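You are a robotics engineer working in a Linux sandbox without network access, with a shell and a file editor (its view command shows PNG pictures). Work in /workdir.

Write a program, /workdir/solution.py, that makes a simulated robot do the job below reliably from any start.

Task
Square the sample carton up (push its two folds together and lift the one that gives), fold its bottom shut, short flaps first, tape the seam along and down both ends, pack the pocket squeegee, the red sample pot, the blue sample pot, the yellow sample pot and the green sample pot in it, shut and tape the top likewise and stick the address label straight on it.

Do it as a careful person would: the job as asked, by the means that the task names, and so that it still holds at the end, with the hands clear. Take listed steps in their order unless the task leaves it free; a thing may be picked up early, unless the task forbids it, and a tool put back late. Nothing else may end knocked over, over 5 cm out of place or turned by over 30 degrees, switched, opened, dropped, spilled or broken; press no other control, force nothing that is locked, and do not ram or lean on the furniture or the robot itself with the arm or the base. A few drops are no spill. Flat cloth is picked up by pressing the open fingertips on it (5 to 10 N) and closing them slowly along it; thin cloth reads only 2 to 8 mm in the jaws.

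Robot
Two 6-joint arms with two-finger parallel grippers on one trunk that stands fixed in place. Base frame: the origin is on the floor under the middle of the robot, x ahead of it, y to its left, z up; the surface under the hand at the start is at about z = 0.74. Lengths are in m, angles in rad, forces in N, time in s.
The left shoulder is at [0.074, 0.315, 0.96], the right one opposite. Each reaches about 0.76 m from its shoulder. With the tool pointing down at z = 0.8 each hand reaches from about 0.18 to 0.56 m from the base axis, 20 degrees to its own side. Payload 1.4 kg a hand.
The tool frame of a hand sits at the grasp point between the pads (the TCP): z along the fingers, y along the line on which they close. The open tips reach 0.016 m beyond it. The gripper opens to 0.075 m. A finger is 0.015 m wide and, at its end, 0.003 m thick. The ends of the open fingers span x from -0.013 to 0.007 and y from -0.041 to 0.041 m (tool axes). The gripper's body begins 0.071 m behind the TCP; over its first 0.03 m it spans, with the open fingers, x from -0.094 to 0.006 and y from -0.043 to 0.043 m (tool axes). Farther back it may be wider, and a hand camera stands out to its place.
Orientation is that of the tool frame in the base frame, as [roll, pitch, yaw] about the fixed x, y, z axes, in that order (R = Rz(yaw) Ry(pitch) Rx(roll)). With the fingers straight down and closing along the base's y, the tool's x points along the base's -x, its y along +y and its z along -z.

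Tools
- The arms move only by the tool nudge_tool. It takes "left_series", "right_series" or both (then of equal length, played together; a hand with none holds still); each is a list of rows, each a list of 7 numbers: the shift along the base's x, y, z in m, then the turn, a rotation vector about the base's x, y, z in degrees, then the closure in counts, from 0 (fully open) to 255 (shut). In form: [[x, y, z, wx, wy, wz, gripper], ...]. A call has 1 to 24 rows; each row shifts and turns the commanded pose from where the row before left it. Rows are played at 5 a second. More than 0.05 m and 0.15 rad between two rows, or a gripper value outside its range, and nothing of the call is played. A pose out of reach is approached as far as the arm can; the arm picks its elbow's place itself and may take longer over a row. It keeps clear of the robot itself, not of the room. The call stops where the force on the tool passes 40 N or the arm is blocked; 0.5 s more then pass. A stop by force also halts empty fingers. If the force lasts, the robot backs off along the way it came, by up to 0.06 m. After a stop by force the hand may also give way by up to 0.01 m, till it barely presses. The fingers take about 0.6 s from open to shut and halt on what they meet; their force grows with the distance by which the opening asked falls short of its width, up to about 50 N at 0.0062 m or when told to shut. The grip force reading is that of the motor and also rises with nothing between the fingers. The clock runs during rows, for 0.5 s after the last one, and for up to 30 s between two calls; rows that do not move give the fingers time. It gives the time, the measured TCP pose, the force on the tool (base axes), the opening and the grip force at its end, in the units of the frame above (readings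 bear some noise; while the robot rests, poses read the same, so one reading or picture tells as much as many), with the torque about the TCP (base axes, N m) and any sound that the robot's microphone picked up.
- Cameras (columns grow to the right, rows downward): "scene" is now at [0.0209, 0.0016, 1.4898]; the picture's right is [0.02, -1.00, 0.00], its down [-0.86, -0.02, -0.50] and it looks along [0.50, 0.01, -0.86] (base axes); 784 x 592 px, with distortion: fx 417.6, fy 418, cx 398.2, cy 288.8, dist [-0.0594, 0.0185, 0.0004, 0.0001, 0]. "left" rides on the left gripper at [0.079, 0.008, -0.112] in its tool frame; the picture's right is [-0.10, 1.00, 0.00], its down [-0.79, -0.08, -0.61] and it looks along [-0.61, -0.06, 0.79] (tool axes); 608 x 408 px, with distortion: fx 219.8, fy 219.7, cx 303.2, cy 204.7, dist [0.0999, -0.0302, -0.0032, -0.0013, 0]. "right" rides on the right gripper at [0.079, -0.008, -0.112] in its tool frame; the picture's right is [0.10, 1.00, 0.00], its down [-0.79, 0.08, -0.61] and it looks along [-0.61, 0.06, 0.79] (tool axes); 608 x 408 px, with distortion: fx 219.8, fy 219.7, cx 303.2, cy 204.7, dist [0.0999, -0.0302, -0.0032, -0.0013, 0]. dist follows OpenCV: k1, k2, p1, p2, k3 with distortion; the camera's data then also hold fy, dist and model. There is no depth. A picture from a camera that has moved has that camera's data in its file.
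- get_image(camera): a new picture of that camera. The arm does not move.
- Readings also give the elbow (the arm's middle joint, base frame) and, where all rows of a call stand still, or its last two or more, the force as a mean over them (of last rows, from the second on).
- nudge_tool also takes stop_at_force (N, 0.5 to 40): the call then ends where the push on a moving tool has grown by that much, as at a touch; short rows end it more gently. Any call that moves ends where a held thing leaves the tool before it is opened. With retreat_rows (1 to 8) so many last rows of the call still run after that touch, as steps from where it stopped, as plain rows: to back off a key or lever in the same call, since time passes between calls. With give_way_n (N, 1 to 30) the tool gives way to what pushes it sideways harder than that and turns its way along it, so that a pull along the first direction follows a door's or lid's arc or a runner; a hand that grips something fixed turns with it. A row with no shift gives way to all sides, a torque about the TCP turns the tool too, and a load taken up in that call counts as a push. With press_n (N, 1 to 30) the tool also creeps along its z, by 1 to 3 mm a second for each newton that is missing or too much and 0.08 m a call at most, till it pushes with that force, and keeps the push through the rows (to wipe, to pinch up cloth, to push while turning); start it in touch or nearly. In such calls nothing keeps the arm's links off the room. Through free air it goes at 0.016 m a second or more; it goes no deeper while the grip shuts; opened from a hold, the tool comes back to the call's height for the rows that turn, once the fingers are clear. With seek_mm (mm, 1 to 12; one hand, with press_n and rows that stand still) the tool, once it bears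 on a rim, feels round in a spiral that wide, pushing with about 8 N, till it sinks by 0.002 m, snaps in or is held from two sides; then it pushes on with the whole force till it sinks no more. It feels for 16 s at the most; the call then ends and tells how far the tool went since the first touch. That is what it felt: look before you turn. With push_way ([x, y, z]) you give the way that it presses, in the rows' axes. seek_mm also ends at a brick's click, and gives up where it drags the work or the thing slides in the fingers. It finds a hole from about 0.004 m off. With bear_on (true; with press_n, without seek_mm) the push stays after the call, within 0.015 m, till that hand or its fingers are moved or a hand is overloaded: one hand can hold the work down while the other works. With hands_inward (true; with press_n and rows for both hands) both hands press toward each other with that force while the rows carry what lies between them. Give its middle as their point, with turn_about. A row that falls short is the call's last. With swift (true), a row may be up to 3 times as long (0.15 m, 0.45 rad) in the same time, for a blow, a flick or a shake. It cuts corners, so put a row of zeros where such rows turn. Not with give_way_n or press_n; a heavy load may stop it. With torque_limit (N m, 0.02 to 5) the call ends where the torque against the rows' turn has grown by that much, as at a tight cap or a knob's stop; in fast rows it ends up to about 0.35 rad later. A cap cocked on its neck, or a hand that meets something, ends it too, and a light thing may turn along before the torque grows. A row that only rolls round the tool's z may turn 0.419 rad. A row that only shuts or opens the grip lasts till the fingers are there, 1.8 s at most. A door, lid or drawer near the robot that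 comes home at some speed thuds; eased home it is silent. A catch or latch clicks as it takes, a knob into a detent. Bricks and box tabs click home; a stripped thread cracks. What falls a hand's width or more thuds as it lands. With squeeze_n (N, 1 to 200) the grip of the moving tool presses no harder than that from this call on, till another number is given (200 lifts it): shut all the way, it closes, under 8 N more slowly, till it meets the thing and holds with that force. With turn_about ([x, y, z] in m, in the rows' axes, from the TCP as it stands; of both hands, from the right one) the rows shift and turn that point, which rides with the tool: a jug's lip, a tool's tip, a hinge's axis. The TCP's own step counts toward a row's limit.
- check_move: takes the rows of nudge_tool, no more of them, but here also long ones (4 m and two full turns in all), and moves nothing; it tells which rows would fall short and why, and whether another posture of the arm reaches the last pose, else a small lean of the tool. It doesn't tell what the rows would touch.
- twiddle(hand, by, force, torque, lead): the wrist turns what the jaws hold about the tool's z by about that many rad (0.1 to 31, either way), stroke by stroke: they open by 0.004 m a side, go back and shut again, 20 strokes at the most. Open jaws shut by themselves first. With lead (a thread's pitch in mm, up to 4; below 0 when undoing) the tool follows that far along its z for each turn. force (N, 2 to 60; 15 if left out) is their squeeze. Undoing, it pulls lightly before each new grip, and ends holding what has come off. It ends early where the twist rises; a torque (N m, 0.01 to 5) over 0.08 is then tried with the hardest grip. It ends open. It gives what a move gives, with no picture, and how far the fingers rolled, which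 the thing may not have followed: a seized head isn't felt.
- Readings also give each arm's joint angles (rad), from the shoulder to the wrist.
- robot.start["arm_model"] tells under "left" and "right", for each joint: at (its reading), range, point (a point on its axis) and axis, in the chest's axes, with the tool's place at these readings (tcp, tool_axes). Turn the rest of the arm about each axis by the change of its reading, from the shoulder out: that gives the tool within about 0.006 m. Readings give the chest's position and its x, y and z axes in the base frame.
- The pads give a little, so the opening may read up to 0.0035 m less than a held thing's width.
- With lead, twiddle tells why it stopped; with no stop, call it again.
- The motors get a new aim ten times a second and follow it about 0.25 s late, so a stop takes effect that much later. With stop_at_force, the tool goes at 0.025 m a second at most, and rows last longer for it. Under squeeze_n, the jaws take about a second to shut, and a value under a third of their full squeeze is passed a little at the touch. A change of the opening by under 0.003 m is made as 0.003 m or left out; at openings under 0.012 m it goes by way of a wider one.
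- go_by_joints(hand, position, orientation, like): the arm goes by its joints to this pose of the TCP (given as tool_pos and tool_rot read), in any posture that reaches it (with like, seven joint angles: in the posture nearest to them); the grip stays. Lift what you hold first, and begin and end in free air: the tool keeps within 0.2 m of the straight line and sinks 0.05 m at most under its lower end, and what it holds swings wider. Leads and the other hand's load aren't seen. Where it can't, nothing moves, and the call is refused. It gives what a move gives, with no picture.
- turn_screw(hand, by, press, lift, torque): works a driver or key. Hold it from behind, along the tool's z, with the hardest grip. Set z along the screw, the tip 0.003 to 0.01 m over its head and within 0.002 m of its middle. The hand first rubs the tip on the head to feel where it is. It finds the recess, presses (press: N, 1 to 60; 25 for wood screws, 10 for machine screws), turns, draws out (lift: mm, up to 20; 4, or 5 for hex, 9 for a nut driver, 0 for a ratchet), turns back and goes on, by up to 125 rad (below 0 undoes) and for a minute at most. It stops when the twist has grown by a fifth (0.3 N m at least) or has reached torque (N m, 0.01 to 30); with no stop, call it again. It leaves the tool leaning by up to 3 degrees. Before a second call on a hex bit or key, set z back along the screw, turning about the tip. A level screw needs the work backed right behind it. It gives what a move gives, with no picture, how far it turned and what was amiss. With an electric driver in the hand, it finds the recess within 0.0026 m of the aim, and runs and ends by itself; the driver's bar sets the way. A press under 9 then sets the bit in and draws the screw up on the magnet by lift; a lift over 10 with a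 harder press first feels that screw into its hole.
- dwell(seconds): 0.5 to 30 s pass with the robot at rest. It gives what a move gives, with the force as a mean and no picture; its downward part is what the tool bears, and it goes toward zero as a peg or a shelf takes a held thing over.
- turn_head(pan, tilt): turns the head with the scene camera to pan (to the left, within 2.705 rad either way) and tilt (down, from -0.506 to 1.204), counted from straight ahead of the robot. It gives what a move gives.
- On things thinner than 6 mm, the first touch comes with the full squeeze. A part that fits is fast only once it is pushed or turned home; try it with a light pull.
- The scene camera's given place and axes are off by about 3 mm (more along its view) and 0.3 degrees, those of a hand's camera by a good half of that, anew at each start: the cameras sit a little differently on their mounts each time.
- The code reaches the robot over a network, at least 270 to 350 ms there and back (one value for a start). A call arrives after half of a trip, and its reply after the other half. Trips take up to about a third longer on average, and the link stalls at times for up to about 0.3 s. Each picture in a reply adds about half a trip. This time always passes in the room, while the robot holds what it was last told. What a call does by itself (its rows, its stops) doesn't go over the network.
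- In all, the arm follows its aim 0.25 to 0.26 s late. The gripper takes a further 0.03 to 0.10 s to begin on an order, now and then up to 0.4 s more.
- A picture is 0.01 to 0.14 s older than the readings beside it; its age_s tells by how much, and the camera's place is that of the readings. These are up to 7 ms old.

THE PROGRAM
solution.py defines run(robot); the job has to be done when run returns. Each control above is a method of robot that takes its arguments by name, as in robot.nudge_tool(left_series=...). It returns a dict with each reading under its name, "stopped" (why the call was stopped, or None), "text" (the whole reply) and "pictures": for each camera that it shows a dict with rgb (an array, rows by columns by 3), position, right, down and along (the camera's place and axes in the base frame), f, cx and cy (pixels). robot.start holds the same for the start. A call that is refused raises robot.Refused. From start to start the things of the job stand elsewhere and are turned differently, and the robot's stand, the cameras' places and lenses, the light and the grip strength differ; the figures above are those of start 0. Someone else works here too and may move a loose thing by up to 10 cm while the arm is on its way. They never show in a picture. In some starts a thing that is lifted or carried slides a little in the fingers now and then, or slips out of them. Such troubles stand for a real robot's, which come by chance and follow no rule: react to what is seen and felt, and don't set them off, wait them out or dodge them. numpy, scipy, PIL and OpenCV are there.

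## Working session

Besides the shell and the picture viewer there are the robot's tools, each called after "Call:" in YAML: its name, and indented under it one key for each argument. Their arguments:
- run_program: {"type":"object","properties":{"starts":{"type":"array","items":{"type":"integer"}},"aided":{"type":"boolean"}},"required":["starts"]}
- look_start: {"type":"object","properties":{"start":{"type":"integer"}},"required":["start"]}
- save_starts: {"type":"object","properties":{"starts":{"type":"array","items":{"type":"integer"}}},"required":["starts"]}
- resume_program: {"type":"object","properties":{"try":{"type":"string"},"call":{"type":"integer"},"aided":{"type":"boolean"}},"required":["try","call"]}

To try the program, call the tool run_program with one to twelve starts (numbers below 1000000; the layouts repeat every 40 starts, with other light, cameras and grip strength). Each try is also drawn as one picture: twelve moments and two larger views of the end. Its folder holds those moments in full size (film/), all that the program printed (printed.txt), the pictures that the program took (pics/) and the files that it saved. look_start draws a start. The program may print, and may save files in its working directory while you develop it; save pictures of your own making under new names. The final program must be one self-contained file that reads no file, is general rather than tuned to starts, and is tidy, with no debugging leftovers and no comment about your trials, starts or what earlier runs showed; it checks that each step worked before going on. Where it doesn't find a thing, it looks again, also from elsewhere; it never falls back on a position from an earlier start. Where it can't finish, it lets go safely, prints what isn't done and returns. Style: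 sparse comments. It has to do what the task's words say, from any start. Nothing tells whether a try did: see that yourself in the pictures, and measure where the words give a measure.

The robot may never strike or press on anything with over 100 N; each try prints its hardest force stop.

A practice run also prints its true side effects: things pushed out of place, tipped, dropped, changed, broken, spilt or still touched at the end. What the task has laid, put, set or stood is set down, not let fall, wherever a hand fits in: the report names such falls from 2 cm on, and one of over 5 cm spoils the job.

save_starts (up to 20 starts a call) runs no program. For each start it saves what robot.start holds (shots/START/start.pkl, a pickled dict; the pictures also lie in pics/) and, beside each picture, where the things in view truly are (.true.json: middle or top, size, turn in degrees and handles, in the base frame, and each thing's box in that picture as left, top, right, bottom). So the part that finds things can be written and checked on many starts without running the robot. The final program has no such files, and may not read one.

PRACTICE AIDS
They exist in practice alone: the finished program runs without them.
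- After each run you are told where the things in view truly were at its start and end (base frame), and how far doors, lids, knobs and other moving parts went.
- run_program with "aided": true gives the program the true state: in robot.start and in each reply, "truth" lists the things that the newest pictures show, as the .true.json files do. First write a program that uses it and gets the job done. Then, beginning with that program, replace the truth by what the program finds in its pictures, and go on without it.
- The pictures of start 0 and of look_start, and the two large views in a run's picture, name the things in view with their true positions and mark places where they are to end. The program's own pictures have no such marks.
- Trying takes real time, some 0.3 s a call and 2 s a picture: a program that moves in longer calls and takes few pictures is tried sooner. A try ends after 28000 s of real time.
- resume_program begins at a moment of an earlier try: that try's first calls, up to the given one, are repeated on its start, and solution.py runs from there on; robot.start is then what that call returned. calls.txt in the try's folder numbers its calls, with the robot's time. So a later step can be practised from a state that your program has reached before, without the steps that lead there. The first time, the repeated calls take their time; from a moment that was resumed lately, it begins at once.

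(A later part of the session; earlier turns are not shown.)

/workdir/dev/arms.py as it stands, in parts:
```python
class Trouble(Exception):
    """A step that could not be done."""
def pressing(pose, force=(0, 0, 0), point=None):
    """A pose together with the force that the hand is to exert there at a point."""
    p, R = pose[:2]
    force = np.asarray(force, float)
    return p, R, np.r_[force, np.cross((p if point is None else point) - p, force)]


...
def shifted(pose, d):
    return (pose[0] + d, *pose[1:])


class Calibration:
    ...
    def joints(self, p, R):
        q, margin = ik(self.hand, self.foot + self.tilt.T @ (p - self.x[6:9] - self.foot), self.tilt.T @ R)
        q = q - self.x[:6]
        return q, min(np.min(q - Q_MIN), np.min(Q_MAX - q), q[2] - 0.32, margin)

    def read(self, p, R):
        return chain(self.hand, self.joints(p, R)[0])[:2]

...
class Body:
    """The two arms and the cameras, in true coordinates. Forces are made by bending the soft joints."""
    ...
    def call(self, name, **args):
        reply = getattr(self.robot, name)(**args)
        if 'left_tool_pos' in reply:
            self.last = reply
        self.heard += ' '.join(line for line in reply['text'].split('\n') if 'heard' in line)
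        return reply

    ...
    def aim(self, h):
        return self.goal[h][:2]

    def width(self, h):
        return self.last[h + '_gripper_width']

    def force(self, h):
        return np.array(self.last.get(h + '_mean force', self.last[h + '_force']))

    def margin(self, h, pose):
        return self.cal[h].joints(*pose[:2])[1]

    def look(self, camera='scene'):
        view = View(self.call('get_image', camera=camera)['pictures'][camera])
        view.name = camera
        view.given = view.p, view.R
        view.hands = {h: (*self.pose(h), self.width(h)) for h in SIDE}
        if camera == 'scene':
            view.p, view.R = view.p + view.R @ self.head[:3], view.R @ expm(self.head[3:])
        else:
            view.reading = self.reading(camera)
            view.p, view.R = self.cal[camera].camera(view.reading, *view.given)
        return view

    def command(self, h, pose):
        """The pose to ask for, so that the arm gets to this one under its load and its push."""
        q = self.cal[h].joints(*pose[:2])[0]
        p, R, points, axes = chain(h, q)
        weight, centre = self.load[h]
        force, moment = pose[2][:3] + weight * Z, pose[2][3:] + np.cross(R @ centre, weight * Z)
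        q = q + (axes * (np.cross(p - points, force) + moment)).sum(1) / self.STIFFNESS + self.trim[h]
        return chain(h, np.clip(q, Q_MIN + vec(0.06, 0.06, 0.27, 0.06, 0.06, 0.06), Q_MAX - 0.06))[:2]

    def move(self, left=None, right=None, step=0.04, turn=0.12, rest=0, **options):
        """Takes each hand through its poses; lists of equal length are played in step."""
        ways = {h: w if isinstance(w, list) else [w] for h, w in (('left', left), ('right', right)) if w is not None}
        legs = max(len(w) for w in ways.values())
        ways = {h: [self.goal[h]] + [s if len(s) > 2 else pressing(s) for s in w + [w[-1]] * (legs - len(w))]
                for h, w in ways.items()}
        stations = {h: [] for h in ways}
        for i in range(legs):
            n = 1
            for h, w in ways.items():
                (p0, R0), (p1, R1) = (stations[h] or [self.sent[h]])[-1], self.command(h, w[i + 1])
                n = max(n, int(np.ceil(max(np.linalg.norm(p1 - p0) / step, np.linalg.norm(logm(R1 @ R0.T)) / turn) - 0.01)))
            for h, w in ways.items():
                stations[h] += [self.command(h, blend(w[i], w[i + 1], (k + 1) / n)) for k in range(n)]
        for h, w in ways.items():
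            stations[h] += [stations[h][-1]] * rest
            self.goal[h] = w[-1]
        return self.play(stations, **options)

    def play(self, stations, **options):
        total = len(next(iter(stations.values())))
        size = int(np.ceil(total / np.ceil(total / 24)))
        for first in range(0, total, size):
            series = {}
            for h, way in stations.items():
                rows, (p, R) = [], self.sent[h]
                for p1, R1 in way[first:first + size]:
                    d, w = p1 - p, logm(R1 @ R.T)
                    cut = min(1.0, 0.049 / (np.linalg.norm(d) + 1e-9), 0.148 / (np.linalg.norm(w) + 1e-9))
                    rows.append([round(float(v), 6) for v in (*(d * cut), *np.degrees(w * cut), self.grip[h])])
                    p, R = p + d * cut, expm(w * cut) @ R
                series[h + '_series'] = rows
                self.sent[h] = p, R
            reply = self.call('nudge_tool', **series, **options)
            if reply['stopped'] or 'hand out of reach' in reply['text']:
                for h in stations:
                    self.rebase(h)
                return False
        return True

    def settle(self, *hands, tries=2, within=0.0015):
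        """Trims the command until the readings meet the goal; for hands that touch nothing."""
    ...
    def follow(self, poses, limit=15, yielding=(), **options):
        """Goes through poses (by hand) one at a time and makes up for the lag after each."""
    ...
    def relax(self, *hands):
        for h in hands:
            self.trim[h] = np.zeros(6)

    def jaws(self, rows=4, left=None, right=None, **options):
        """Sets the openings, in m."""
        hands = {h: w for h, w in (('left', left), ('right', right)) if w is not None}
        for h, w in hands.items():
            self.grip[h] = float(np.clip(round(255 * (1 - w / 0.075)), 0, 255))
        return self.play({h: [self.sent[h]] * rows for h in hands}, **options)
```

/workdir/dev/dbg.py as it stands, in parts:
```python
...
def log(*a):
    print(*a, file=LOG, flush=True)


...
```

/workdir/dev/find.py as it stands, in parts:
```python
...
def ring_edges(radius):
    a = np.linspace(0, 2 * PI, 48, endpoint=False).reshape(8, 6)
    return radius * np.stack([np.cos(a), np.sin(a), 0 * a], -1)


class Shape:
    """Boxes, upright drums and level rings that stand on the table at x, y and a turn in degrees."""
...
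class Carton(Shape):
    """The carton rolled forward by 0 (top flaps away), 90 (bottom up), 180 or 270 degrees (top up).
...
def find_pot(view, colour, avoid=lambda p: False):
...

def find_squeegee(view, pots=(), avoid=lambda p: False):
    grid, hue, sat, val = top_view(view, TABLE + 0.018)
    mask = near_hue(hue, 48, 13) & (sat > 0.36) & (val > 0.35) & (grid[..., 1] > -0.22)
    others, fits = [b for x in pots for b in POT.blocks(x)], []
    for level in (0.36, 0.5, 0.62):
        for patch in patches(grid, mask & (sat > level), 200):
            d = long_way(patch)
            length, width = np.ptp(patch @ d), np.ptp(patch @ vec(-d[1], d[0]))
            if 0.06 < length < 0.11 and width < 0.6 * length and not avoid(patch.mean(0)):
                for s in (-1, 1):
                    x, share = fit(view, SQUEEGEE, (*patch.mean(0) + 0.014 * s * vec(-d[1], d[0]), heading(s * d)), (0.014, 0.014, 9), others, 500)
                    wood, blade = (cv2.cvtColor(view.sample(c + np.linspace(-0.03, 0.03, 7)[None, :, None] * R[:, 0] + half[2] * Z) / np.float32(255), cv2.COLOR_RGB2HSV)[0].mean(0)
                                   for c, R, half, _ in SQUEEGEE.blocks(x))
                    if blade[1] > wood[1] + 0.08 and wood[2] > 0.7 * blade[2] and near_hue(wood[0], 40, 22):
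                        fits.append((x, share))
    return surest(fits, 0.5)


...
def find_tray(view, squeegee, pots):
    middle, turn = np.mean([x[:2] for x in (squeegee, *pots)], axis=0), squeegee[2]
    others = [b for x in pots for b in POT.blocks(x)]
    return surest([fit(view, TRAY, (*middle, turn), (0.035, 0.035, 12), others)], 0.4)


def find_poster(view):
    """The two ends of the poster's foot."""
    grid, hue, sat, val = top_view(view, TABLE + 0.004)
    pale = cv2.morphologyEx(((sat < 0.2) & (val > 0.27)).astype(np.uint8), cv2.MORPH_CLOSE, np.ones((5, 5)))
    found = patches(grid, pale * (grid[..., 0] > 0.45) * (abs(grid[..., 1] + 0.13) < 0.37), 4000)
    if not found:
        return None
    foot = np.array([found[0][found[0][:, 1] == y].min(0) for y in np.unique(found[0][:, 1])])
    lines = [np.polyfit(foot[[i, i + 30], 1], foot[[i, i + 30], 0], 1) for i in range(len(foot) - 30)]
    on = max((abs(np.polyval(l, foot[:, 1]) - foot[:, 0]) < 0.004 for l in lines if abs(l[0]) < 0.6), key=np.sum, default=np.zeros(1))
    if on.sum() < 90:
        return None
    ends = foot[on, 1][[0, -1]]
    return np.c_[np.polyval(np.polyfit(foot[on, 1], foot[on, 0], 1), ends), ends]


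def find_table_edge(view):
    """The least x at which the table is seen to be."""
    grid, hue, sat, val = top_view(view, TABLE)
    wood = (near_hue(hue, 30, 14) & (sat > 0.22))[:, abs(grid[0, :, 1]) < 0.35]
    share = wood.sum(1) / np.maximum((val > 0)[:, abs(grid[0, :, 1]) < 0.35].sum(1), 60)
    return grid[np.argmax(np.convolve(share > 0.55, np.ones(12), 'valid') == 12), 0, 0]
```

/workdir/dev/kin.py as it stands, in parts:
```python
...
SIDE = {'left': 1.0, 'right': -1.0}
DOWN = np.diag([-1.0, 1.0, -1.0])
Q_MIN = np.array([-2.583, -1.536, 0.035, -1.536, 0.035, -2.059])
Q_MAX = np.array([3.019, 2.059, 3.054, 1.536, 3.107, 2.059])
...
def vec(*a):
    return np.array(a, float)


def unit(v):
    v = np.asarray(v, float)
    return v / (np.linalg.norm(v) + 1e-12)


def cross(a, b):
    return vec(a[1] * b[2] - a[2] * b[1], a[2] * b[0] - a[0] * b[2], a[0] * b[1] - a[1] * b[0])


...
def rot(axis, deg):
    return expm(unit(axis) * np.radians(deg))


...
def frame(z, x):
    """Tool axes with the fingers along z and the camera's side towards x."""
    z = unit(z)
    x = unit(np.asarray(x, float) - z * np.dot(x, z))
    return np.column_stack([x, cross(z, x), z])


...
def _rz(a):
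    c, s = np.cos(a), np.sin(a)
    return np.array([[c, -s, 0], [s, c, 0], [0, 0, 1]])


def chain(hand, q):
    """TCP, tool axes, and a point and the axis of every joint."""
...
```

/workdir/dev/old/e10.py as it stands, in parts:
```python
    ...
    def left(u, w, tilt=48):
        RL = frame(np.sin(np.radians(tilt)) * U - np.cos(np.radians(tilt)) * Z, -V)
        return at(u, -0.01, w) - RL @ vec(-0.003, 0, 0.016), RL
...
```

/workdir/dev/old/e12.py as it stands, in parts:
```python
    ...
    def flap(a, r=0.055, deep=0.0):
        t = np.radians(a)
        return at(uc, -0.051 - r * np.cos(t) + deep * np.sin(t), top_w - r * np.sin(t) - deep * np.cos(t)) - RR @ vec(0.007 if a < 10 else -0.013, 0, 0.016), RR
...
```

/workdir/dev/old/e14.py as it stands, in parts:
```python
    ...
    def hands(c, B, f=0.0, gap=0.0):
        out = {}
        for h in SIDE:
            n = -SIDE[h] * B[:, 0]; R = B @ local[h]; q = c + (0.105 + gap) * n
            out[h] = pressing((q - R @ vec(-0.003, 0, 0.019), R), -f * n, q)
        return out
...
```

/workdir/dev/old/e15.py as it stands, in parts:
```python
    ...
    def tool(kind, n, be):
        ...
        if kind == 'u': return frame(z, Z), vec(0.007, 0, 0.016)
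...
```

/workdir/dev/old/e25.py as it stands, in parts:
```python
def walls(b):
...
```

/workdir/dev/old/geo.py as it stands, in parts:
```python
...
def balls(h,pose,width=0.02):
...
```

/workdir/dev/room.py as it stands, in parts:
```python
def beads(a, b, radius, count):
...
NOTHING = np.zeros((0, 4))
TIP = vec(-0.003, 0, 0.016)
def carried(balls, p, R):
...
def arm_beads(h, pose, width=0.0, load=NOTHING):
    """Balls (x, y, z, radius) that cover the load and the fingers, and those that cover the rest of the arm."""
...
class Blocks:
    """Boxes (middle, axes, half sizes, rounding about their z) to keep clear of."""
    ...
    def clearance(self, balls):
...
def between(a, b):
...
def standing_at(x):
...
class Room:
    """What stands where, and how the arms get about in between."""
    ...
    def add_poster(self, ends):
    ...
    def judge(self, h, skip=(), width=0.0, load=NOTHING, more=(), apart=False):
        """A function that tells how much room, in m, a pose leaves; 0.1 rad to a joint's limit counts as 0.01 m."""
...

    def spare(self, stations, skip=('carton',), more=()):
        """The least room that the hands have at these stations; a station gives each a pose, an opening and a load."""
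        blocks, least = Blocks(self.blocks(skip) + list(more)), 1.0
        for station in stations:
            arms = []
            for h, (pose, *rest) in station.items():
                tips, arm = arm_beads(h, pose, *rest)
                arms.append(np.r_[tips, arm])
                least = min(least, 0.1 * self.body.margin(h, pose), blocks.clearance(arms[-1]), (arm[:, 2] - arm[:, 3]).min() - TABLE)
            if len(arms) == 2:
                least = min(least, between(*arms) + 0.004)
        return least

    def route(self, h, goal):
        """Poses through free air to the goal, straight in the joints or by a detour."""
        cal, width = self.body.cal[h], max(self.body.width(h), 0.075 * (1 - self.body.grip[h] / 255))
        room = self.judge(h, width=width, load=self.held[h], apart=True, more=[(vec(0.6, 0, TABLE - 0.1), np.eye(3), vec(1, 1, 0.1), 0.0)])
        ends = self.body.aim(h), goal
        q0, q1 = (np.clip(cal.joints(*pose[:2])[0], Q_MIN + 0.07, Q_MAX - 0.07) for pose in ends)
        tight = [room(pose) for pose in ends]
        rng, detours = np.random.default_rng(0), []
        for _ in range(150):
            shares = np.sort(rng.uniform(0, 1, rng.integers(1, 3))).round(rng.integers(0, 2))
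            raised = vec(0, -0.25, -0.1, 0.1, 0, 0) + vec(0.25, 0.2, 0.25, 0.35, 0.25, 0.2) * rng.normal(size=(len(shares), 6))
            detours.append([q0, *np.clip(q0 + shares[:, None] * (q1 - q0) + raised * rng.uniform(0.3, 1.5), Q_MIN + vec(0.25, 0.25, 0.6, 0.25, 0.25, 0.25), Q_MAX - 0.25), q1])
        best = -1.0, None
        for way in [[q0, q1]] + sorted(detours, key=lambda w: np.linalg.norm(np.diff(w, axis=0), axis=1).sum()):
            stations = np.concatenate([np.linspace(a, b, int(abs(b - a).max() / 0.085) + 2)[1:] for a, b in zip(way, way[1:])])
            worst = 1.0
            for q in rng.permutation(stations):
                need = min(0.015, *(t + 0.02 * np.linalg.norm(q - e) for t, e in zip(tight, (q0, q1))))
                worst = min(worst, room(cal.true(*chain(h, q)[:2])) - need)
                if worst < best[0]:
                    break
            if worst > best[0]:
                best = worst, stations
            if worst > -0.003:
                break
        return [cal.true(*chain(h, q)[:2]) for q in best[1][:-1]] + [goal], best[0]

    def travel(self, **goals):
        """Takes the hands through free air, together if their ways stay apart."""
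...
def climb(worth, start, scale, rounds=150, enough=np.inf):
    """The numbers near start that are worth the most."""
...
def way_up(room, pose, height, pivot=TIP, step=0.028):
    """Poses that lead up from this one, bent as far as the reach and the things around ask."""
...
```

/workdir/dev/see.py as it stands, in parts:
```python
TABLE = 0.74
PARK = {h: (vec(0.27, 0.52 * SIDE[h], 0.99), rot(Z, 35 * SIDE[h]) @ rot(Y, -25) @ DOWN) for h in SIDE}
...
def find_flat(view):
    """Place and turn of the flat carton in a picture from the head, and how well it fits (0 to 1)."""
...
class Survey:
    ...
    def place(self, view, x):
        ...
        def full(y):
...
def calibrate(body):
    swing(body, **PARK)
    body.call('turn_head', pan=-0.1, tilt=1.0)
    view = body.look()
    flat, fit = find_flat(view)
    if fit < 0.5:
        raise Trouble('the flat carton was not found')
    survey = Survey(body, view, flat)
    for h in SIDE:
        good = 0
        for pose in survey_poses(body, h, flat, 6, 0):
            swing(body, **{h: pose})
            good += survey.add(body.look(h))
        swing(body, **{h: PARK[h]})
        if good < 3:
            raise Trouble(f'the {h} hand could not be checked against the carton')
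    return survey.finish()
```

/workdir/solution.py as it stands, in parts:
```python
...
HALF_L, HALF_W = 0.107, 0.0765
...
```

```bash
cd /workdir/dev
python3 - <<'E'
s=open('arms.py').read()
a=s.index("    def margin(self, h, pose):"); b=s.index("    def look(self")
s=s[:a]+'''    def margin(self, h, pose):
        """How far, in rad, the joints stay from their limits, also when they are bent for a push."""
        q, margin = self.cal[h].joints(*pose[:2])
        if len(pose) > 2 and pose[2].any():
            q = q + self.bend(h, q, pose[2])
            margin = min(margin, np.min(q - Q_MIN) + 0.04, np.min(Q_MAX - q) + 0.04)
        return margin

'''+s[b:]
a=s.index("    def command(self"); b=s.index("    def move(self")
s=s[:a]+'''    def bend(self, h, q, push):
        p, R, points, axes = chain(h, q)
        weight, centre = self.load[h]
        force, moment = push[:3] + weight * Z, push[3:] + cross(R @ centre, weight * Z)
        return (axes * (np.cross(p - points, force) + moment)).sum(1) / self.STIFFNESS

    def command(self, h, pose):
        """The pose to ask for, so that the arm gets to this one under its load and its push."""
        q = self.cal[h].joints(*pose[:2])[0]
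        q = q + self.bend(h, q, pose[2]) + self.trim[h]
        return chain(h, np.clip(q, Q_MIN + vec(0.06, 0.06, 0.27, 0.06, 0.06, 0.06), Q_MAX - 0.06))[:2]

'''+s[b:]
s=s.replace("np.cross((p if point is None else point) - p, force)","cross((p if point is None else point) - p, force)")
s=s.replace('''    def play(self, stations''','''    def through(self, stations, **options):
        return self.move(**{h: [s[h] for s in stations] for h in stations[0]}, **options)

    def wait(self, seconds):
        count = int(np.ceil(seconds / 30))
        for _ in range(count):
            self.call('dwell', seconds=max(0.5, seconds / count))

    def play(self, stations''')
open('arms.py','w').write(s)
s=open('room.py').read()
a=s.index("    def spare(self"); b=s.index("    def route(self")
s=s[:a]+'''    def spare(self, stations, widths=(0.0, 0.0), loads=(NOTHING, NOTHING)):
        """The least room that the left and the right hand have, beside the carton, at these stations."""
        blocks, least = Blocks(self.blocks(['carton'])), 1.0
        for station in stations:
            arms = []
            for h, pose in station.items():
                tips, arm = arm_beads(h, pose, widths[h == 'right'], loads[h == 'right'])
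                arms.append(np.r_[tips, arm])
                least = min(least, 0.1 * self.body.margin(h, pose), blocks.clearance(arms[-1]), (arm[:, 2] - arm[:, 3]).min() - TABLE)
            if len(arms) == 2:
                least = min(least, between(*arms) + 0.004)
        return least

'''+s[b:]
open('room.py','w').write(s)
E
cat > poses.py <<'E'


FORWARD = {0: 0.126, 90: 0.0785, 180: 0.0528}
ROLLER, ROLLER_RADIUS = vec(0.139, -0.049, 0), 0.012
HUB, GUN_HEIGHT = vec(0.036, 0.009, 0), 0.029
GRIP_AT, GRIP = vec(-0.055, -0.017, -0.006), rot(Y, -15) @ DOWN @ rot(Z, 180)
GUN_BEADS = np.r_[beads((-0.143, -0.017, 0), (-0.03, -0.017, 0), 0.016, 7), [(0.128, -0.04, 0, 0.027), (0.09, -0.02, 0, 0.027)],
                  np.c_[HUB + ring_edges(0.03)[:, 0], np.full(8, 0.029)]]
RIM = Shape([((s * 0.083, 0, 0.006), (0.003, 0.125, 0.006)) for s in (-1, 1)] + [((0, s * 0.123, 0.006), (0.085, 0.003, 0.006)) for s in (-1, 1)])
WELL = Shape([((s * 0.1245, 0, 0.09), (0.02, 0.115, 0.09)) for s in (-1, 1)] + [((0, s * 0.0945, 0.09), (0.145, 0.02, 0.09)) for s in (-1, 1)])
POT_BEADS = np.c_[np.concatenate([ring_edges(0.024).reshape(-1, 3)[::3] + z * Z for z in (0.007, 0.043)]), np.full(32, 0.003)]
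SQUEEGEE_BEADS = np.concatenate([beads((-0.042, y, z), (0.042, y, z), 0.003, 7) for y in (-0.024, 0, 0.024) for z in (0.007, 0.023)])


def held_by(pose, balls):
    """Balls in the axes of a tool."""
    return np.c_[(balls[:, :3] - pose[0]) @ pose[1], balls[:, 3]]


def outline(roll, x):
    points = Carton(roll).points(np.array([x], float))[0][:, ::5].reshape(-1, 3)[::2]
    return np.c_[points, np.full(len(points), 0.004)]


def axes_of(x, height=0.0):
    """The carton's middle at a height over the table, its long axis (to the right) and its short one (away)."""
    o, C = standing_at(x)
    return o + height * Z, C[:, 0], C[:, 1]


def leaning(toward, deg, camera):
    """Tool axes for fingers that point down while the hand leans toward a level direction."""
    a = np.radians(deg)
    return frame(-unit(toward) * np.sin(a) - Z * np.cos(a), camera)


def touch(point, R, force=(0, 0, 0), tip=TIP):
    return pressing((point - R @ tip, R), force, point)


def homeward(h, point):
    return vec(0.06 - point[0], 0.3 * SIDE[h] - point[1], 0)


def dragging(x, force=0.0, height=0.0):
    """Both closed hands on the flat carton."""
    o, u, _ = axes_of(x, 0.012 + height)
    points = {h: o - 0.085 * SIDE[h] * u for h in SIDE}
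    return {h: touch(p, leaning(homeward(h, p), np.interp(np.linalg.norm(homeward(h, p)), (0.25, 0.65), (10, 45)), homeward(h, p)), -force * Z)
            for h, p in points.items()}


def tube(x, along, across, height):
    """A point given from the middle of the wall on which the carton lies."""
    o, u, w = axes_of(x, height)
    return o + (along - 0.075 * np.cos(np.radians(x[3]))) * u + across * w


def backstop(h, x, lean, height=-0.003, gap=0.0):
    """Closed fingers on the table against a lower fold."""
    _, u, w = axes_of(x)
    return touch(tube(x, -SIDE[h] * (0.107 + gap), -0.01, height), leaning(-SIDE[h] * u, lean, -w))


def scooping(x, along, height, opening, slope=40):
    """The right hand's lower fingertip at the flat carton's right fold."""
    _, u, w = axes_of(x)
    R = leaning(u, 90 - slope, -w)
    return touch(tube(x, along, -0.02, height), R, tip=TIP - np.sign(R[2, 1]) * (opening / 2 + 0.003) * Y)


def squeezing(x, length):
    """The lifted right fold between the open fingers, at that distance from the left fold."""
    along, height = vec(-0.105, 0) + length * rot(Z, 20)[:2, 0] - 0.087 * rot(Z, 35)[:2, 0]
    return scooping(x, along, height, 0.075, 35)


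def shearing(h, x, angle, force=0.0, gap=0.0):
    """Upright closed fingers that push an upper fold toward the lower fold across, with the walls at that angle."""
    _, u, w = axes_of(x)
    a, side = np.radians(angle), -SIDE[h]
    fold = tube(x, 0.105 * side + 0.152 * np.cos(a), -0.025, 0.004 + 0.152 * np.sin(a))
    inward = unit(tube(x, -0.105 * side, -0.025, 0) - fold)
    point = fold - gap * inward
    return pressing((point + 0.009 * side * u - min(0.016, fold[2] - TABLE - 0.02) * Z, frame(-Z, -w)), force * inward, point)


def clamp(x, height, pitch, force=0.0, gap=0.0):
    """Both closed hands on the middles of the end walls."""
    c, u, w = axes_of(x, height)
    return {h: touch(c - SIDE[h] * (HALF_L + gap) * u, rot(u, pitch) @ leaning(-SIDE[h] * u, 42, -w), force * SIDE[h] * u) for h in SIDE}


def on_short_flap(h, rim, angle, moment=0.0):
    c, u, w = rim
    n, a = -SIDE[h] * u, np.radians(angle)
    out, lever = n * np.cos(a) + Z * np.sin(a), np.interp(angle, (80, 135), (0.06, 0.042))
    point = c + HALF_L * n + lever * (Z * np.cos(a) - n * np.sin(a)) + 0.003 * out - 0.032 * w
    return touch(point, leaning(n, np.interp(angle, (0, 90, 135), (35, 28, 16)), -w), -moment / lever * out)


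def on_long_flap(h, rim, angle, moment=0.0):
    c, u, w = rim
    n, a = SIDE[h] * w, np.radians(angle)
    out = n * np.cos(a) + Z * np.sin(a)
    point = c + 0.004 * Z + HALF_W * n + 0.054 * (Z * np.cos(a) - n * np.sin(a)) + 0.003 * out - 0.004 * SIDE[h] * u
    if h == 'left':
        R, tip = leaning(0.3 * n - u, 50, -n), vec(0.006, 0, 0.016)
    else:
        R, tip = leaning(n + 0.6 * u, 48, n + 0.6 * u), vec(np.interp(angle, (0, 70), (-0.01, 0.005)), 0, 0.016)
    return touch(point, R, -moment / 0.054 * out, tip)


def on_seam(top, force=0.0, height=0.0):
    """The open left hand with a finger on each long flap."""
    c, u, _ = top
    return touch(c - 0.04 * u + height * Z, leaning(-u, 45, -u), -force * Z, vec(0.007, 0, 0.016))


def on_corner(top, force=0.0, height=0.0):
    c, u, w = top
    return touch(c - 0.07 * u + 0.054 * w + height * Z, leaning(w - u, 58, rot(Z, 187) @ u), -force * Z, vec(0.004, 0, 0.016))


def rolling(top, along, height, lean, force=(0, 0, 0)):
    """The gun nose down with its roller there, to lay tape from the right end to the left."""
    c, u, w = top
    point, G = c + along * u + height * Z, rot(w, -lean) @ np.column_stack([-Z, u, -w])
    return pressing((point + G @ (GRIP_AT - ROLLER), G @ GRIP), force, point)


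def on_handle(x, turn=0.0, grip=GRIP):
    o, G = standing_at(x)
    return o + G @ GRIP_AT + GUN_HEIGHT * Z, rot(Z, turn) @ G @ grip


def pinching(point, along, dip, turn):
    """The right hand on the near end of a label that runs that way."""
    across = cross(Z, along)
    return touch(point, rot(across, dip) @ rot(Z, turn) @ frame(along, across))


def laying(middle, along, height, turn):
    """The hand with the label, whose far end lies in its place."""
    return pinching(middle + (0.057 - np.sqrt(0.1 ** 2 - min(height, 0.064) ** 2)) * along + height * Z, along, 25, turn)


def on_label(h, middle, u, along, force=0.0, height=0.0):
    n = -SIDE[h] * u
    return touch(middle + along * n + height * Z, leaning(n, 45, n), -force * Z, vec(0.007, 0, 0.016))
E
cat > job.py <<'E'


SHAPES = {'tray': RIM, 'feeder': FEEDER, 'gun': GUN, 'squeegee': SQUEEGEE, **dict.fromkeys(POTS, POT)}
CREEP_S = 130


class Bench:
    """Finds the things and gets the hands and the carton to where a step needs them."""

    def __init__(self, robot):
        self.body = Body(robot)
        self.room = Room(self.body)
        self.things = self.room.things
        self.pan, self.gun_home, self.packed = None, None, {}

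    @property
    def carton(self):
        return self.things['carton'][1]

    @property
    def roll(self):
        return self.things['carton'][0].roll

    def expect(self, spot=None, roll=None, walls=None, short=None, long=None):
        x = self.carton.copy()
        for part, value in ((np.s_[:3], spot), (3, walls), ([5, 7], short), ([4, 6], long)):
            if value is not None:
                x[part] = value
        self.things['carton'] = Carton(self.roll if roll is None else roll), x

    def rim(self, x):
        return axes_of(x, MIDDLE[self.roll] + 0.047)

    def top(self, x):
        return axes_of(x, MIDDLE[self.roll] + 0.053)

    def look(self, pan=-0.1):
        if self.pan != pan:
            self.body.call('turn_head', pan=pan, tilt=1.0)
            self.pan = pan
        return self.body.look()

    def park(self, *hands):
        goals = {h: PARK[h] for h in hands or SIDE if np.linalg.norm(self.body.aim(h)[0] - PARK[h][0]) > 0.02}
        if goals:
            self.room.travel(**goals)

    def views(self, h):
        """Pictures of one side of the table, from the head and then from that side's hand."""
        self.park(h)
        for pan in (0.4, 0.1, 0.7):
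            yield self.look(pan * SIDE[h])
        for turn in (0, -30, 30):
            R = rot(Z, turn * SIDE[h] + 15 * (h == 'left') - 15)
            self.room.travel(**{h: (vec(0.06, 0.3 * SIDE[h], 1.0) + 0.27 * R[:, 0], R @ rot(Y, -5) @ DOWN)})
            yield self.body.look(h)

    def spot(self, view, name):
        pots = [self.things[colour][1] for colour in POTS if colour in self.things]
        if name in POTS:
            return find_pot(view, name, self.on_carton)
        if name == 'squeegee':
            return find_squeegee(view, pots, self.on_carton)
        if name == 'tray':
            return find_tray(view, self.things['squeegee'][1], pots) if 'squeegee' in self.things else None
        return {'feeder': find_label, 'gun': find_gun}[name](view)

    def on_carton(self, point):
        return bool((abs((point - self.carton[:2]) @ rot(Z, self.carton[2])[:2, :2]) < (HALF_L, HALF_W)).all())

    def search(self, h, *names):
        missing = list(names)
        for view in self.views(h):
            for name in list(missing):
                x = self.spot(view, name)
                if x is not None:
                    self.things[name] = SHAPES[name], x
                    missing.remove(name)
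            if not missing:
                return
        raise Trouble('not found: ' + ', '.join(missing))

    def take_stock(self):
        x = calibrate(self.body)
        self.things['carton'] = Carton(0), flat_carton(x)
        view = self.look()
        self.room.edge = find_table_edge(view)
        for pan in (-0.1, 0.2, -0.4):
            poster = find_poster(view if pan == self.pan else self.look(pan))
            if poster is not None:
                self.room.add_poster(poster)
                break
        self.search('left', *POTS, 'squeegee', 'tray')
        self.search('right', 'feeder', 'gun')
        self.gun_home = self.things['gun'][1]

    def locate(self, view, walls=0.0, short=0.0, long=0.0):
        """The carton in a picture, with its angles free by so much, and whether it is there."""
        shape, x = self.things['carton']
        if x[3] < 3 and not walls:
            flat, share = find_flat(view)
            return flat_carton(flat), share > 0.55
        others, angles = self.room.blocks(['carton']), (walls, long, short, long, short)
        near = fit(view, shape, x, (0.025, 0.025, 10, *angles), others, 2400 if any(angles) else 1200)
        far = fit(view, shape, x, (0.12, 0.12, 35, *angles), others, 7200)
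        if far[1] > near[1]:
            far = fit(view, shape, far[0], (0.012, 0.012, 5, *np.multiply(angles, 0.5)), others)
        x, share = far if far[1] > near[1] + 0.03 else near
        return x, share > 0.5

    def see_carton(self, **free):
        for pan in (-0.1, 0.15, -0.35):
            x, found = self.locate(self.look(pan), **free)
            if found:
                self.things['carton'] = self.things['carton'][0], x
                return x
        raise Trouble('the carton is not as it should be')

    def in_place(self):
        x, found = self.locate(self.look())
        return not found or (np.linalg.norm(x[:2] - self.carton[:2]) < 0.012 and abs(x[2] - self.carton[2]) < 5)

    def ways_up(self, station, height, skip=()):
        return {h: way_up(self.room.judge(h, skip, self.body.opening(h), self.room.held[h]), pose, height) for h, pose in station.items()}

    def descend(self, ways):
        self.body.move(**{h: way[-2::-1] for h, way in ways.items()}, step=0.025)
        self.body.settle(*ways)

    def rise(self, height, *hands, skip=()):
        self.body.relax(*hands)
        self.body.move(**{h: way[1:] for h, way in self.ways_up({h: self.body.aim(h) for h in hands}, height, skip).items()}, step=0.03)

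    def begin(self, station, height, need=None, usual=None):
        """Brings the hands down to their first station at the carton, which is first put where the step has room."""
        for _ in range(4):
            if need:
                self.arrange(need, usual)
            ways = self.ways_up(station(self.carton), height)
            self.room.travel(**{h: way[-1] for h, way in ways.items()})
            if self.in_place():
                self.descend(ways)
                return self.carton
            self.park(*ways)
            self.see_carton()
        raise Trouble('the carton does not stay in its place')

    def finish(self, height, **free):
        self.rise(height, *SIDE)
        self.park()
        return self.see_carton(**free)

    def standing_room(self, roll, x):
        gap = Blocks(self.room.blocks(['carton'])).clearance(outline(roll, x))
        return min(gap - 0.008, 0.5 * (x[0] - self.room.edge - (0.095 if roll % 180 else 0.055)))

    def clamp_pitch(self, roll, *spots):
        """The room that both hands have on the carton at these spots, and their best pitch."""
        best = -1.0, 0
        for pitch in (45, 30, 58, 15):
            best = max(best, (self.room.spare([clamp(x, MIDDLE[roll], pitch, 0, 0.015) for x in spots]), pitch))
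            if best[0] > 0.012:
                break
        return best

    def arrange(self, need, usual):
        def worth(spot):
            x = np.r_[spot, self.carton[3:]]
            room = min(need(x), self.standing_room(self.roll, x), self.clamp_pitch(self.roll, x)[0] if x[3] > 45 else 1.0, 0.012)
            return room - 0.0007 * (((spot - usual) / vec(0.08, 0.08, 12)) ** 2).sum()
        best = climb(worth, max((self.carton[:3], vec(*usual)), key=worth), (0.04, 0.04, 12), 120, 0.0115)
        for slack in (0.003, 0.006):
            if worth(self.carton[:3]) > worth(best) - slack:
                return
            (self.carry if self.carton[3] > 45 else self.slide)(best)

    def slide(self, spot):
        body = self.body
        body.jaws(left=0, right=0, rows=1)
        x = self.begin(lambda x: dragging(x, 0, 0.015), 0.08)[:3]
        body.move(**dragging(x, 3.5), step=0.008)
        count = int(max(np.linalg.norm(spot[:2] - x[:2]) / 0.02, abs(spot[2] - x[2]) / 8)) + 1
        way = [dragging(x + (spot - x) * min(1.0, k / count), 3.5) for k in range(1, count + 4)]
        body.follow(way, limit=5, yielding=SIDE, step=0.012)
        body.let_up(*SIDE)
        self.expect(spot)
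        self.finish(0.07)

    def take(self, pitch, need=None, usual=None):
        self.body.jaws(left=0, right=0, rows=1)
        height = MIDDLE[self.roll]
        x = self.begin(lambda x: clamp(x, height, pitch(x), 0, 0.02), 0.08, need, usual)
        self.body.through([clamp(x, height, pitch(x)), clamp(x, height, pitch(x), self.clamp_force())], step=0.008, rest=2)
        return x, pitch(x)

    def clamp_force(self):
        return 10 if self.packed else 6

    def put(self, spot, roll, pitch):
        height = MIDDLE[roll]
        self.body.through([clamp(spot, height - 0.002, pitch, self.clamp_force()), clamp(spot, height, pitch), clamp(spot, height, pitch, 0, 0.025)], step=0.008)
        self.expect(spot, roll)
        self.finish(0.08)

    def carry(self, spot):
        x, pitch = self.take(lambda x: self.clamp_pitch(self.roll, x, spot)[1])
        height, force = MIDDLE[self.roll] + 0.02, self.clamp_force()
        self.body.through([clamp(x, height, pitch, force)] + [clamp(y, height, pitch, force) for y in np.linspace(x[:3], spot, 5)[1:]], step=0.012, turn=0.05)
        self.put(spot, self.roll, pitch)

    def roll_over(self):
        """Turns the carton a quarter turn forward between both hands."""
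        roll, below, ahead = self.roll, MIDDLE[self.roll], FORWARD[self.roll]

        def station(x, spot, first, share, force=0.0):
            a = np.radians(88 * share)
            height = below * np.cos(a) + ahead * np.sin(a) + np.interp(share, (0, 0.7, 1), (0.02, 0.016, 0.006))
            return clamp(x[:3] + min(1.0, 2 * share) * (spot - x[:3]), height, first - 88 * share, force)

        def first_pitch(x):
            return max((66, 58, 73), key=lambda p: min(0.01, self.room.spare([clamp(x, below, p, 0, 0.015)])))

        def worth(spot):
            load = held_by(clamp(x, below, first)['left'], outline(roll, x))
            room = min(self.room.spare([station(x, spot, first, share) for share in (0.25, 0.5, 0.75)], loads=(load, NOTHING)),
                       self.room.spare([clamp(spot, ahead, first - 88, 0, 0.015)]), self.standing_room(roll + 90, np.r_[spot, x[3:]]),
                       self.clamp_pitch(roll + 90, spot)[0])
            return min(room, 0.012) - 0.0007 * (((spot - usual) / vec(0.05, 0.05, 8)) ** 2).sum()
        usual = vec(0.41, -0.06, -90)
        x, first = self.take(first_pitch, lambda x: self.room.spare([clamp(x, below, 66, 0, 0.015)]), usual)
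        spot = climb(worth, usual, (0.03, 0.03, 8), 100, 0.0115)
        self.body.through([station(x, spot, first, share, 6) for share in np.linspace(0, 1, 13)], step=0.02, turn=0.08)
        if roll == 90:
            self.expect(short=0, long=0)
        self.put(spot, roll + 90, first - 88)


def flat_carton(x):
    return vec(*x[:2] + 0.075 * _rz(x[2])[:2, 0], np.degrees(x[2]), 2, 0, 0, 0, 0)


class Job(Bench):
    """The steps of the task."""

    def open_tube(self):
        """Lifts the right fold and pushes it toward the left one until the walls part."""
        body = self.body

        def need(x):
            square = np.r_[x[:2] - 0.075 * rot(Z, x[2])[:2, 0], x[2], 90, x[4:]]
            return min(self.room.spare([{'right': scooping(x, 0.275, 0, 0.03)}], (0, 0.03)), self.room.spare([{'right': squeezing(x, 0.37)}], (0, 0.075)),
                       self.room.spare([{'left': backstop('left', x, 48, 0, 0.01), 'right': shearing('right', x, a, 5, 0.01)} for a in (15, 115)]),
                       self.clamp_pitch(0, square)[0])

        def station(x):
            body.jaws(left=0, right=0.03, rows=1)
            return {'left': backstop('left', x, 30, 0.018, 0.008), 'right': scooping(x, 0.275, 0.018, 0.03)}
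        x = self.begin(station, 0.08, need, (0.4, -0.12, -90))
        body.through([{'left': backstop('left', x, 30, gap=gap), 'right': scooping(x, along, -0.004, 0.03)} for gap, along in ((0.005, 0.27), (0, 0.24))], step=0.006)
        body.move(right=scooping(x, 0.235, 0.03, 0.03), step=0.01)
        body.grip['right'] = 0.0
        body.move(right=[scooping(x, 0.225, 0.04, 0.075), squeezing(x, 0.37)], step=0.006)
        for length in np.arange(0.355, 0.29, -0.01):
            if not body.move(right=squeezing(x, length), step=0.006, rest=2) or np.linalg.norm(body.pose('right')[0] - body.pose('left')[0]) < 0.277:
                break
        _, u, _ = axes_of(x)
        body.move(right=[shifted(body.pose('right'), d) for d in (0.03 * u - 0.02 * Z, 0.085 * u - 0.03 * Z, 0.1 * u)], step=0.012)
        body.move(left=backstop('left', x, 30, 0.005, 0.008), step=0.01)
        self.expect(walls=14)
        self.finish(0.08, walls=12)

    def shear(self, h, angle, seconds):
        """One hand pushes the walls over to that angle and holds them there, against the other."""
        body, other = self.body, 'left' if h == 'right' else 'right'
        body.jaws(left=0, right=0, rows=1)
        x = self.begin(lambda x: {other: backstop(other, x, 48, 0.018, 0.008), h: shearing(h, x, x[3], 0, 0.02)}, 0.08)
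        body.move(**{other: [backstop(other, x, 48, gap=0.005), backstop(other, x, 48)], h: shearing(h, x, x[3])}, step=0.006)
        angles = np.linspace(x[3], angle, int(abs(angle - x[3]) / 7) + 2)
        body.follow([{h: shearing(h, x, a, 4)} for a in (*angles[1:], angle, angle)], limit=9, step=0.01)
        body.wait(seconds)
        body.relax(h)
        back = np.linspace(angle, 90 + 22 * SIDE[h] if h == 'right' else 100, 8)
        body.move(**{h: [shearing(h, x, a, 2) for a in back[:3]] + [shearing(h, x, a) for a in back[3:]] + [shearing(h, x, back[-1], 0, 0.02)]}, step=0.01)
        body.move(**{other: backstop(other, x, 48, 0.005, 0.012)}, step=0.01)
        self.expect((*tube(x, 0, 0, 0)[:2], x[2]), walls=85)
        return self.finish(0.08, walls=16)[3]

    def square_up(self):
        for _ in range(3):
            self.open_tube()
            if self.carton[3] > 5:
                break
            self.expect(walls=2)
        else:
            raise Trouble('the carton does not open')
        held, seconds = 112, 90
        for _ in range(6):
            angle = self.shear('right', held, seconds) if self.carton[3] < 90 else self.shear('left', 72, seconds)
            if abs(angle - 90) < 1.6:
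                return
            seconds = CREEP_S * np.log((held - angle) / (held - 90.0)) if angle < 90 else CREEP_S * np.log((angle - 72) / 18.0)
        raise Trouble('the carton does not stay square')

    def fold_short(self):
        body, deepest, seconds = self.body, 112 if self.packed else 125, 90 if self.packed else 55

        def station(x, angle, share=0.0):
            return {h: on_short_flap(h, self.rim(x), angle, share * np.interp(angle, (-5, 0, 30, 140), (0, 0.08, 0.2, 0.42))) for h in SIDE}
        for _ in range(4):
            first = self.carton[[5, 7]].min() - 25
            body.jaws(left=0, right=0, rows=1)
            x = self.begin(lambda x: station(x, first), 0.06, lambda x: self.room.spare([station(x, a, 1) for a in (-25, 40, deepest)]), (0.41, -0.06, -88))
            body.through([station(x, a, 1) for a in np.linspace(first + 10, deepest, 14)], step=0.012)
            body.wait(seconds)
            body.through([station(x, a, max(0.0, (a - 85) / (deepest - 85))) for a in np.linspace(deepest, 55, 8)], step=0.015)
            self.expect(short=85)
            if self.finish(0.06, short=25)[[5, 7]].min() > 84:
                return
            seconds = 60
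        raise Trouble('the short flaps do not stay down')

    def taping_room(self, x):
        top, wall, r = self.top(x), HALF_L + 0.002 + ROLLER_RADIUS, ROLLER_RADIUS
        u = top[1]
        gun = held_by((GRIP_AT, GRIP), GUN_BEADS)
        early = [{'left': on_seam(top, 18), 'right': rolling(top, *w)} for w in ((wall + 0.015, -0.055, 5), (wall, 0.018, 8), (0.025, r, 15, -8 * Z))]
        late = [{'left': on_corner(top, 12), 'right': rolling(top, *w)} for w in ((-0.095, r, 39, -6 * Z), (-wall, -0.058, 47, 4 * u), (-wall - 0.02, -0.05, 32))]
        return min(self.room.spare(early, (0.036, 0.024), (NOTHING, gun)), self.room.spare(late, (0, 0.024), (NOTHING, gun)),
                   self.room.spare([{h: on_long_flap(h, self.rim(x), a, moment) for h in SIDE} for a, moment in ((-22, 0), (88, 0.5))]))

    def fold_long(self):
        body = self.body

        def station(x, angle, share=0.0):
            return {h: on_long_flap(h, self.rim(x), angle, share * np.interp(angle, (-5, 0, 20, 90), (0, 0.15, 0.35, 0.5))) for h in SIDE}
        for _ in range(3):
            first = self.carton[[4, 6]].min() - 22
            x = self.begin(lambda x: body.jaws(left=0, right=0, rows=1) and station(x, first), 0.06, self.taping_room, (0.43, -0.085, -54))
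            body.follow([station(x, a, 1) for a in (-8, 0, 5, 10, 16, 23, 30, 38, 46, 54, 62, 70, 78, 85, 88) if a > first + 10], step=0.012)
            body.wait(60)
            body.follow([station(x, a, max(0.0, (a - 55) / 35)) for a in range(80, 49, -10)], step=0.015)
            body.relax(*SIDE)
            body.move(**station(x, 30), step=0.015)
            self.expect(long=58)
            if self.finish(0.06, long=22)[[4, 6]].min() > 42:
                return
        raise Trouble('the long flaps do not stay down')

    def hover(self, h, name, grasp, opening):
        """Lowers an open hand round a thing after a close look at it."""
        for _ in range(4):
            shape, x = self.things[name]
            pose = grasp(x)
            self.body.jaws(**{h: opening}, rows=1)
            ways = self.ways_up({h: pose}, 0.085, [name])
            self.room.travel(**{h: ways[h][-1]})
            view = self.body.look(h)
            seen, share = fit(view, shape, x, (0.014, 0.014, 0 if name in POTS else 6), self.room.blocks([name]))
            if share > 0.55:
                self.things[name] = shape, seen
                turn, o = rot(Z, seen[2] - x[2]), standing_at(x)[0]
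                way = [(standing_at(seen)[0] + turn @ (p - o), turn @ R) for p, R in ways[h]]
                self.descend({h: way[1:]})
                self.descend({h: way[:2]})
                return way[0]
            self.search(h, name)
        raise Trouble(f'the {name} is not where it was seen')

    def lift_gun(self, grasp):
        body = self.body
        for _ in range(3):
            pose = self.hover('right', 'gun', grasp, 0.06)
            body.jaws(right=0, rows=5)
            if 0.017 < body.width('right') < 0.03:
                x = self.things.pop('gun')[1]
                o, G = standing_at(x)
                self.room.held['right'] = held_by(pose, carried(GUN_BEADS, o + GUN_HEIGHT * Z, G))
                body.load['right'] = 3.7, (o + G @ vec(0.015, 0, GUN_HEIGHT) - pose[0]) @ pose[1]
                return x
            body.jaws(right=0.06)
            self.rise(0.09, 'right')
            self.search('right', 'gun')
        raise Trouble('the tape gun could not be gripped')

    def lay_gun(self, x, pose):
        body = self.body
        body.move(right=shifted(pose, 0.012 * Z), step=0.02)
        body.settle('right')
        body.move(right=pose, step=0.008)
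        body.load['right'], self.room.held['right'], self.things['gun'] = (0.0, np.zeros(3)), NOTHING, (GUN, x)
        body.move(right=pose)
        body.jaws(right=0.06)
        self.rise(0.09, 'right', skip=['gun'])

    @staticmethod
    def turned_gun(x, yaw):
        return vec(*x[:2] + ((rot(Z, x[2]) - rot(Z, yaw)) @ HUB)[:2], yaw)

    def wrist_turn(self, x):
        """How far the gun must be turned for the hand to take it with the camera toward its nose."""
        return next((turn for turn in range(0, 60, 2) if self.body.margin('right', on_handle(self.turned_gun(x, x[2] + turn))) > 0.09), 0)

    def turn_gun(self, yaw):
        grip = rot(Y, -5) @ DOWN
        x = self.lift_gun(lambda x: on_handle(x, grip=grip))
        way = [self.turned_gun(x, a) for a in np.linspace(x[2], yaw, 5)]
        self.body.move(right=[shifted(on_handle(y, grip=grip), 0.015 * Z) for y in way], step=0.015, turn=0.06)
        self.lay_gun(way[-1], on_handle(way[-1], grip=grip))

    def take_gun(self):
        x = self.things['gun'][1]
        if self.wrist_turn(x) > 8:
            self.turn_gun(x[2] + self.wrist_turn(x))
        self.lift_gun(lambda x: on_handle(x, self.wrist_turn(x)))
        self.room.held['right'] = held_by((GRIP_AT, GRIP), GUN_BEADS)
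        self.rise(0.12, 'right')

    def return_gun(self):
        x = self.turned_gun(self.gun_home, self.gun_home[2] + self.wrist_turn(self.gun_home))
        ways = self.ways_up({'right': shifted(on_handle(x), 0.012 * Z)}, 0.11)
        self.room.travel(right=ways['right'][-1])
        self.body.move(right=ways['right'][:0:-1], step=0.025)
        self.lay_gun(x, on_handle(x))

    def lay_tape(self, top):
        body, u, r = self.body, top[1], ROLLER_RADIUS
        wall = HALF_L + 0.002 + r

        def fly(*way):
            body.relax('right')
            body.move(right=[rolling(top, *w) for w in way], step=0.01, turn=0.05)
            body.settle('right')

        def roll(*way):
            body.heard = ''
            body.follow([{'right': rolling(top, *w)} for w in way], limit=6, yielding=['right'], step=0.008, turn=0.05)
            return 'rip' in body.heard

        def along(*places):
            return [(s, r, np.interp(s, (-0.1, -0.02, 0.025, 0.1), (40, 20, 15, 12)), -np.interp(s, (-0.1, -0.06), (6, 8)) * Z) for s in places]
        self.room.travel(right=rolling(top, wall + 0.02, 0.05, 5))
        for force in (6, 8, 10):
            fly((wall + 0.012, -0.056, 5))
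            if roll((wall, -0.056, 5, -2 * u), *[(wall, z, 5, -force * u) for z in (-0.056, -0.045, -0.033, -0.021, -0.011)]):
                break
            fly((wall + 0.012, -0.011, 5))
        fly((wall + 0.003, -0.007, 5), (wall + 0.002, 0.018, 8), (HALF_L - 0.01, 0.018, 12))
        roll((HALF_L - 0.011, r, 12, -3 * Z), *along(0.095, 0.078, 0.06, 0.042, 0.025))
        body.let_up('left')
        body.move(left=on_seam(top, 0, 0.025), step=0.015)
        body.jaws(left=0, rows=1)
        body.move(left=[on_corner(top, 0, 0.03), on_corner(top, 0, 0.012)], step=0.02)
        body.settle('left')
        body.follow([{'left': on_corner(top, force)} for force in (3, 8, 12, 12)], yielding=['left'], step=0.012)
        roll(*along(0.02, 0, -0.02, -0.04, -0.06, -0.08, -0.095))
        fly((-0.098, r + 0.002, 41), (-0.105, r + 0.008, 42), (-wall - 0.008, r + 0.002, 45))
        fly((-wall - 0.006, -0.012, 47))
        roll((-wall, -0.012, 47, 2 * u), *[(-wall, z, 47, 4 * u) for z in (-0.012, -0.024, -0.036, -0.048, -0.058)])
        roll(*[(-wall, -0.058, lean, 4 * u) for lean in (42, 37, 32)])
        body.relax('right')
        body.move(right=[rolling(top, *w) for w in ((-wall - 0.002, -0.058, 32), (-wall - 0.02, -0.05, 30), (-wall - 0.02, 0, 22), (-wall - 0.015, 0.06, 15))], step=0.008, turn=0.05)
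        body.move(right=rolling(top, 0.15, 0.07, 10))

    def tape(self):
        body = self.body
        for _ in range(2):
            self.arrange(self.taping_room, (0.43, -0.085, -54))
            self.take_gun()
            self.see_carton()
            body.jaws(left=0.07, rows=1)
            top = self.top(self.begin(lambda x: {'left': on_seam(self.top(x), 0, 0.055)}, 0.04))
            body.follow([{'left': on_seam(top, force, z)} for force, z in ((2, 0.032), (5, 0.022), (9, 0.012), (14, 0.002))], step=0.012)
            body.jaws(left=0.036)
            body.follow([{'left': on_seam(top, 18)}] * 2, yielding=['left'], step=0.012)
            self.expect(long=90)
            self.lay_tape(self.top(self.see_carton()))
            body.let_up('left')
            self.rise(0.07, 'left')
            self.return_gun()
            self.expect(long=80)
            self.park()
            if self.see_carton(long=25)[[4, 6]].min() > 80:
                self.expect(short=90, long=90)
                return
        raise Trouble('the tape does not hold the flaps')
E
python3 - <<'E'
s=open('/workdir/dev/arms.py').read()
s=s.replace('''    def force(self, h):
        return np.array(self.last.get(h + '_mean force', self.last[h + '_force']))
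''','''    def opening(self, h):
        return max(self.width(h) * (self.grip[h] == 255), 0.075 * (1 - self.grip[h] / 255))
''')
s=s.replace('''    def jaws(self''','''    def let_up(self, *hands):
        """Takes the push off the hands where they stand."""
        self.relax(*hands)
        self.move(**{h: self.pose(h) for h in hands}, step=0.012)

    def jaws(self''')
open('/workdir/dev/arms.py','w').write(s)
s=open('/workdir/dev/room.py').read()
s=s.replace("max(self.body.width(h), 0.075 * (1 - self.body.grip[h] / 255))","max(self.body.width(h), self.body.opening(h))")
open('/workdir/dev/room.py','w').write(s)
E
```

```text
(no output)
```

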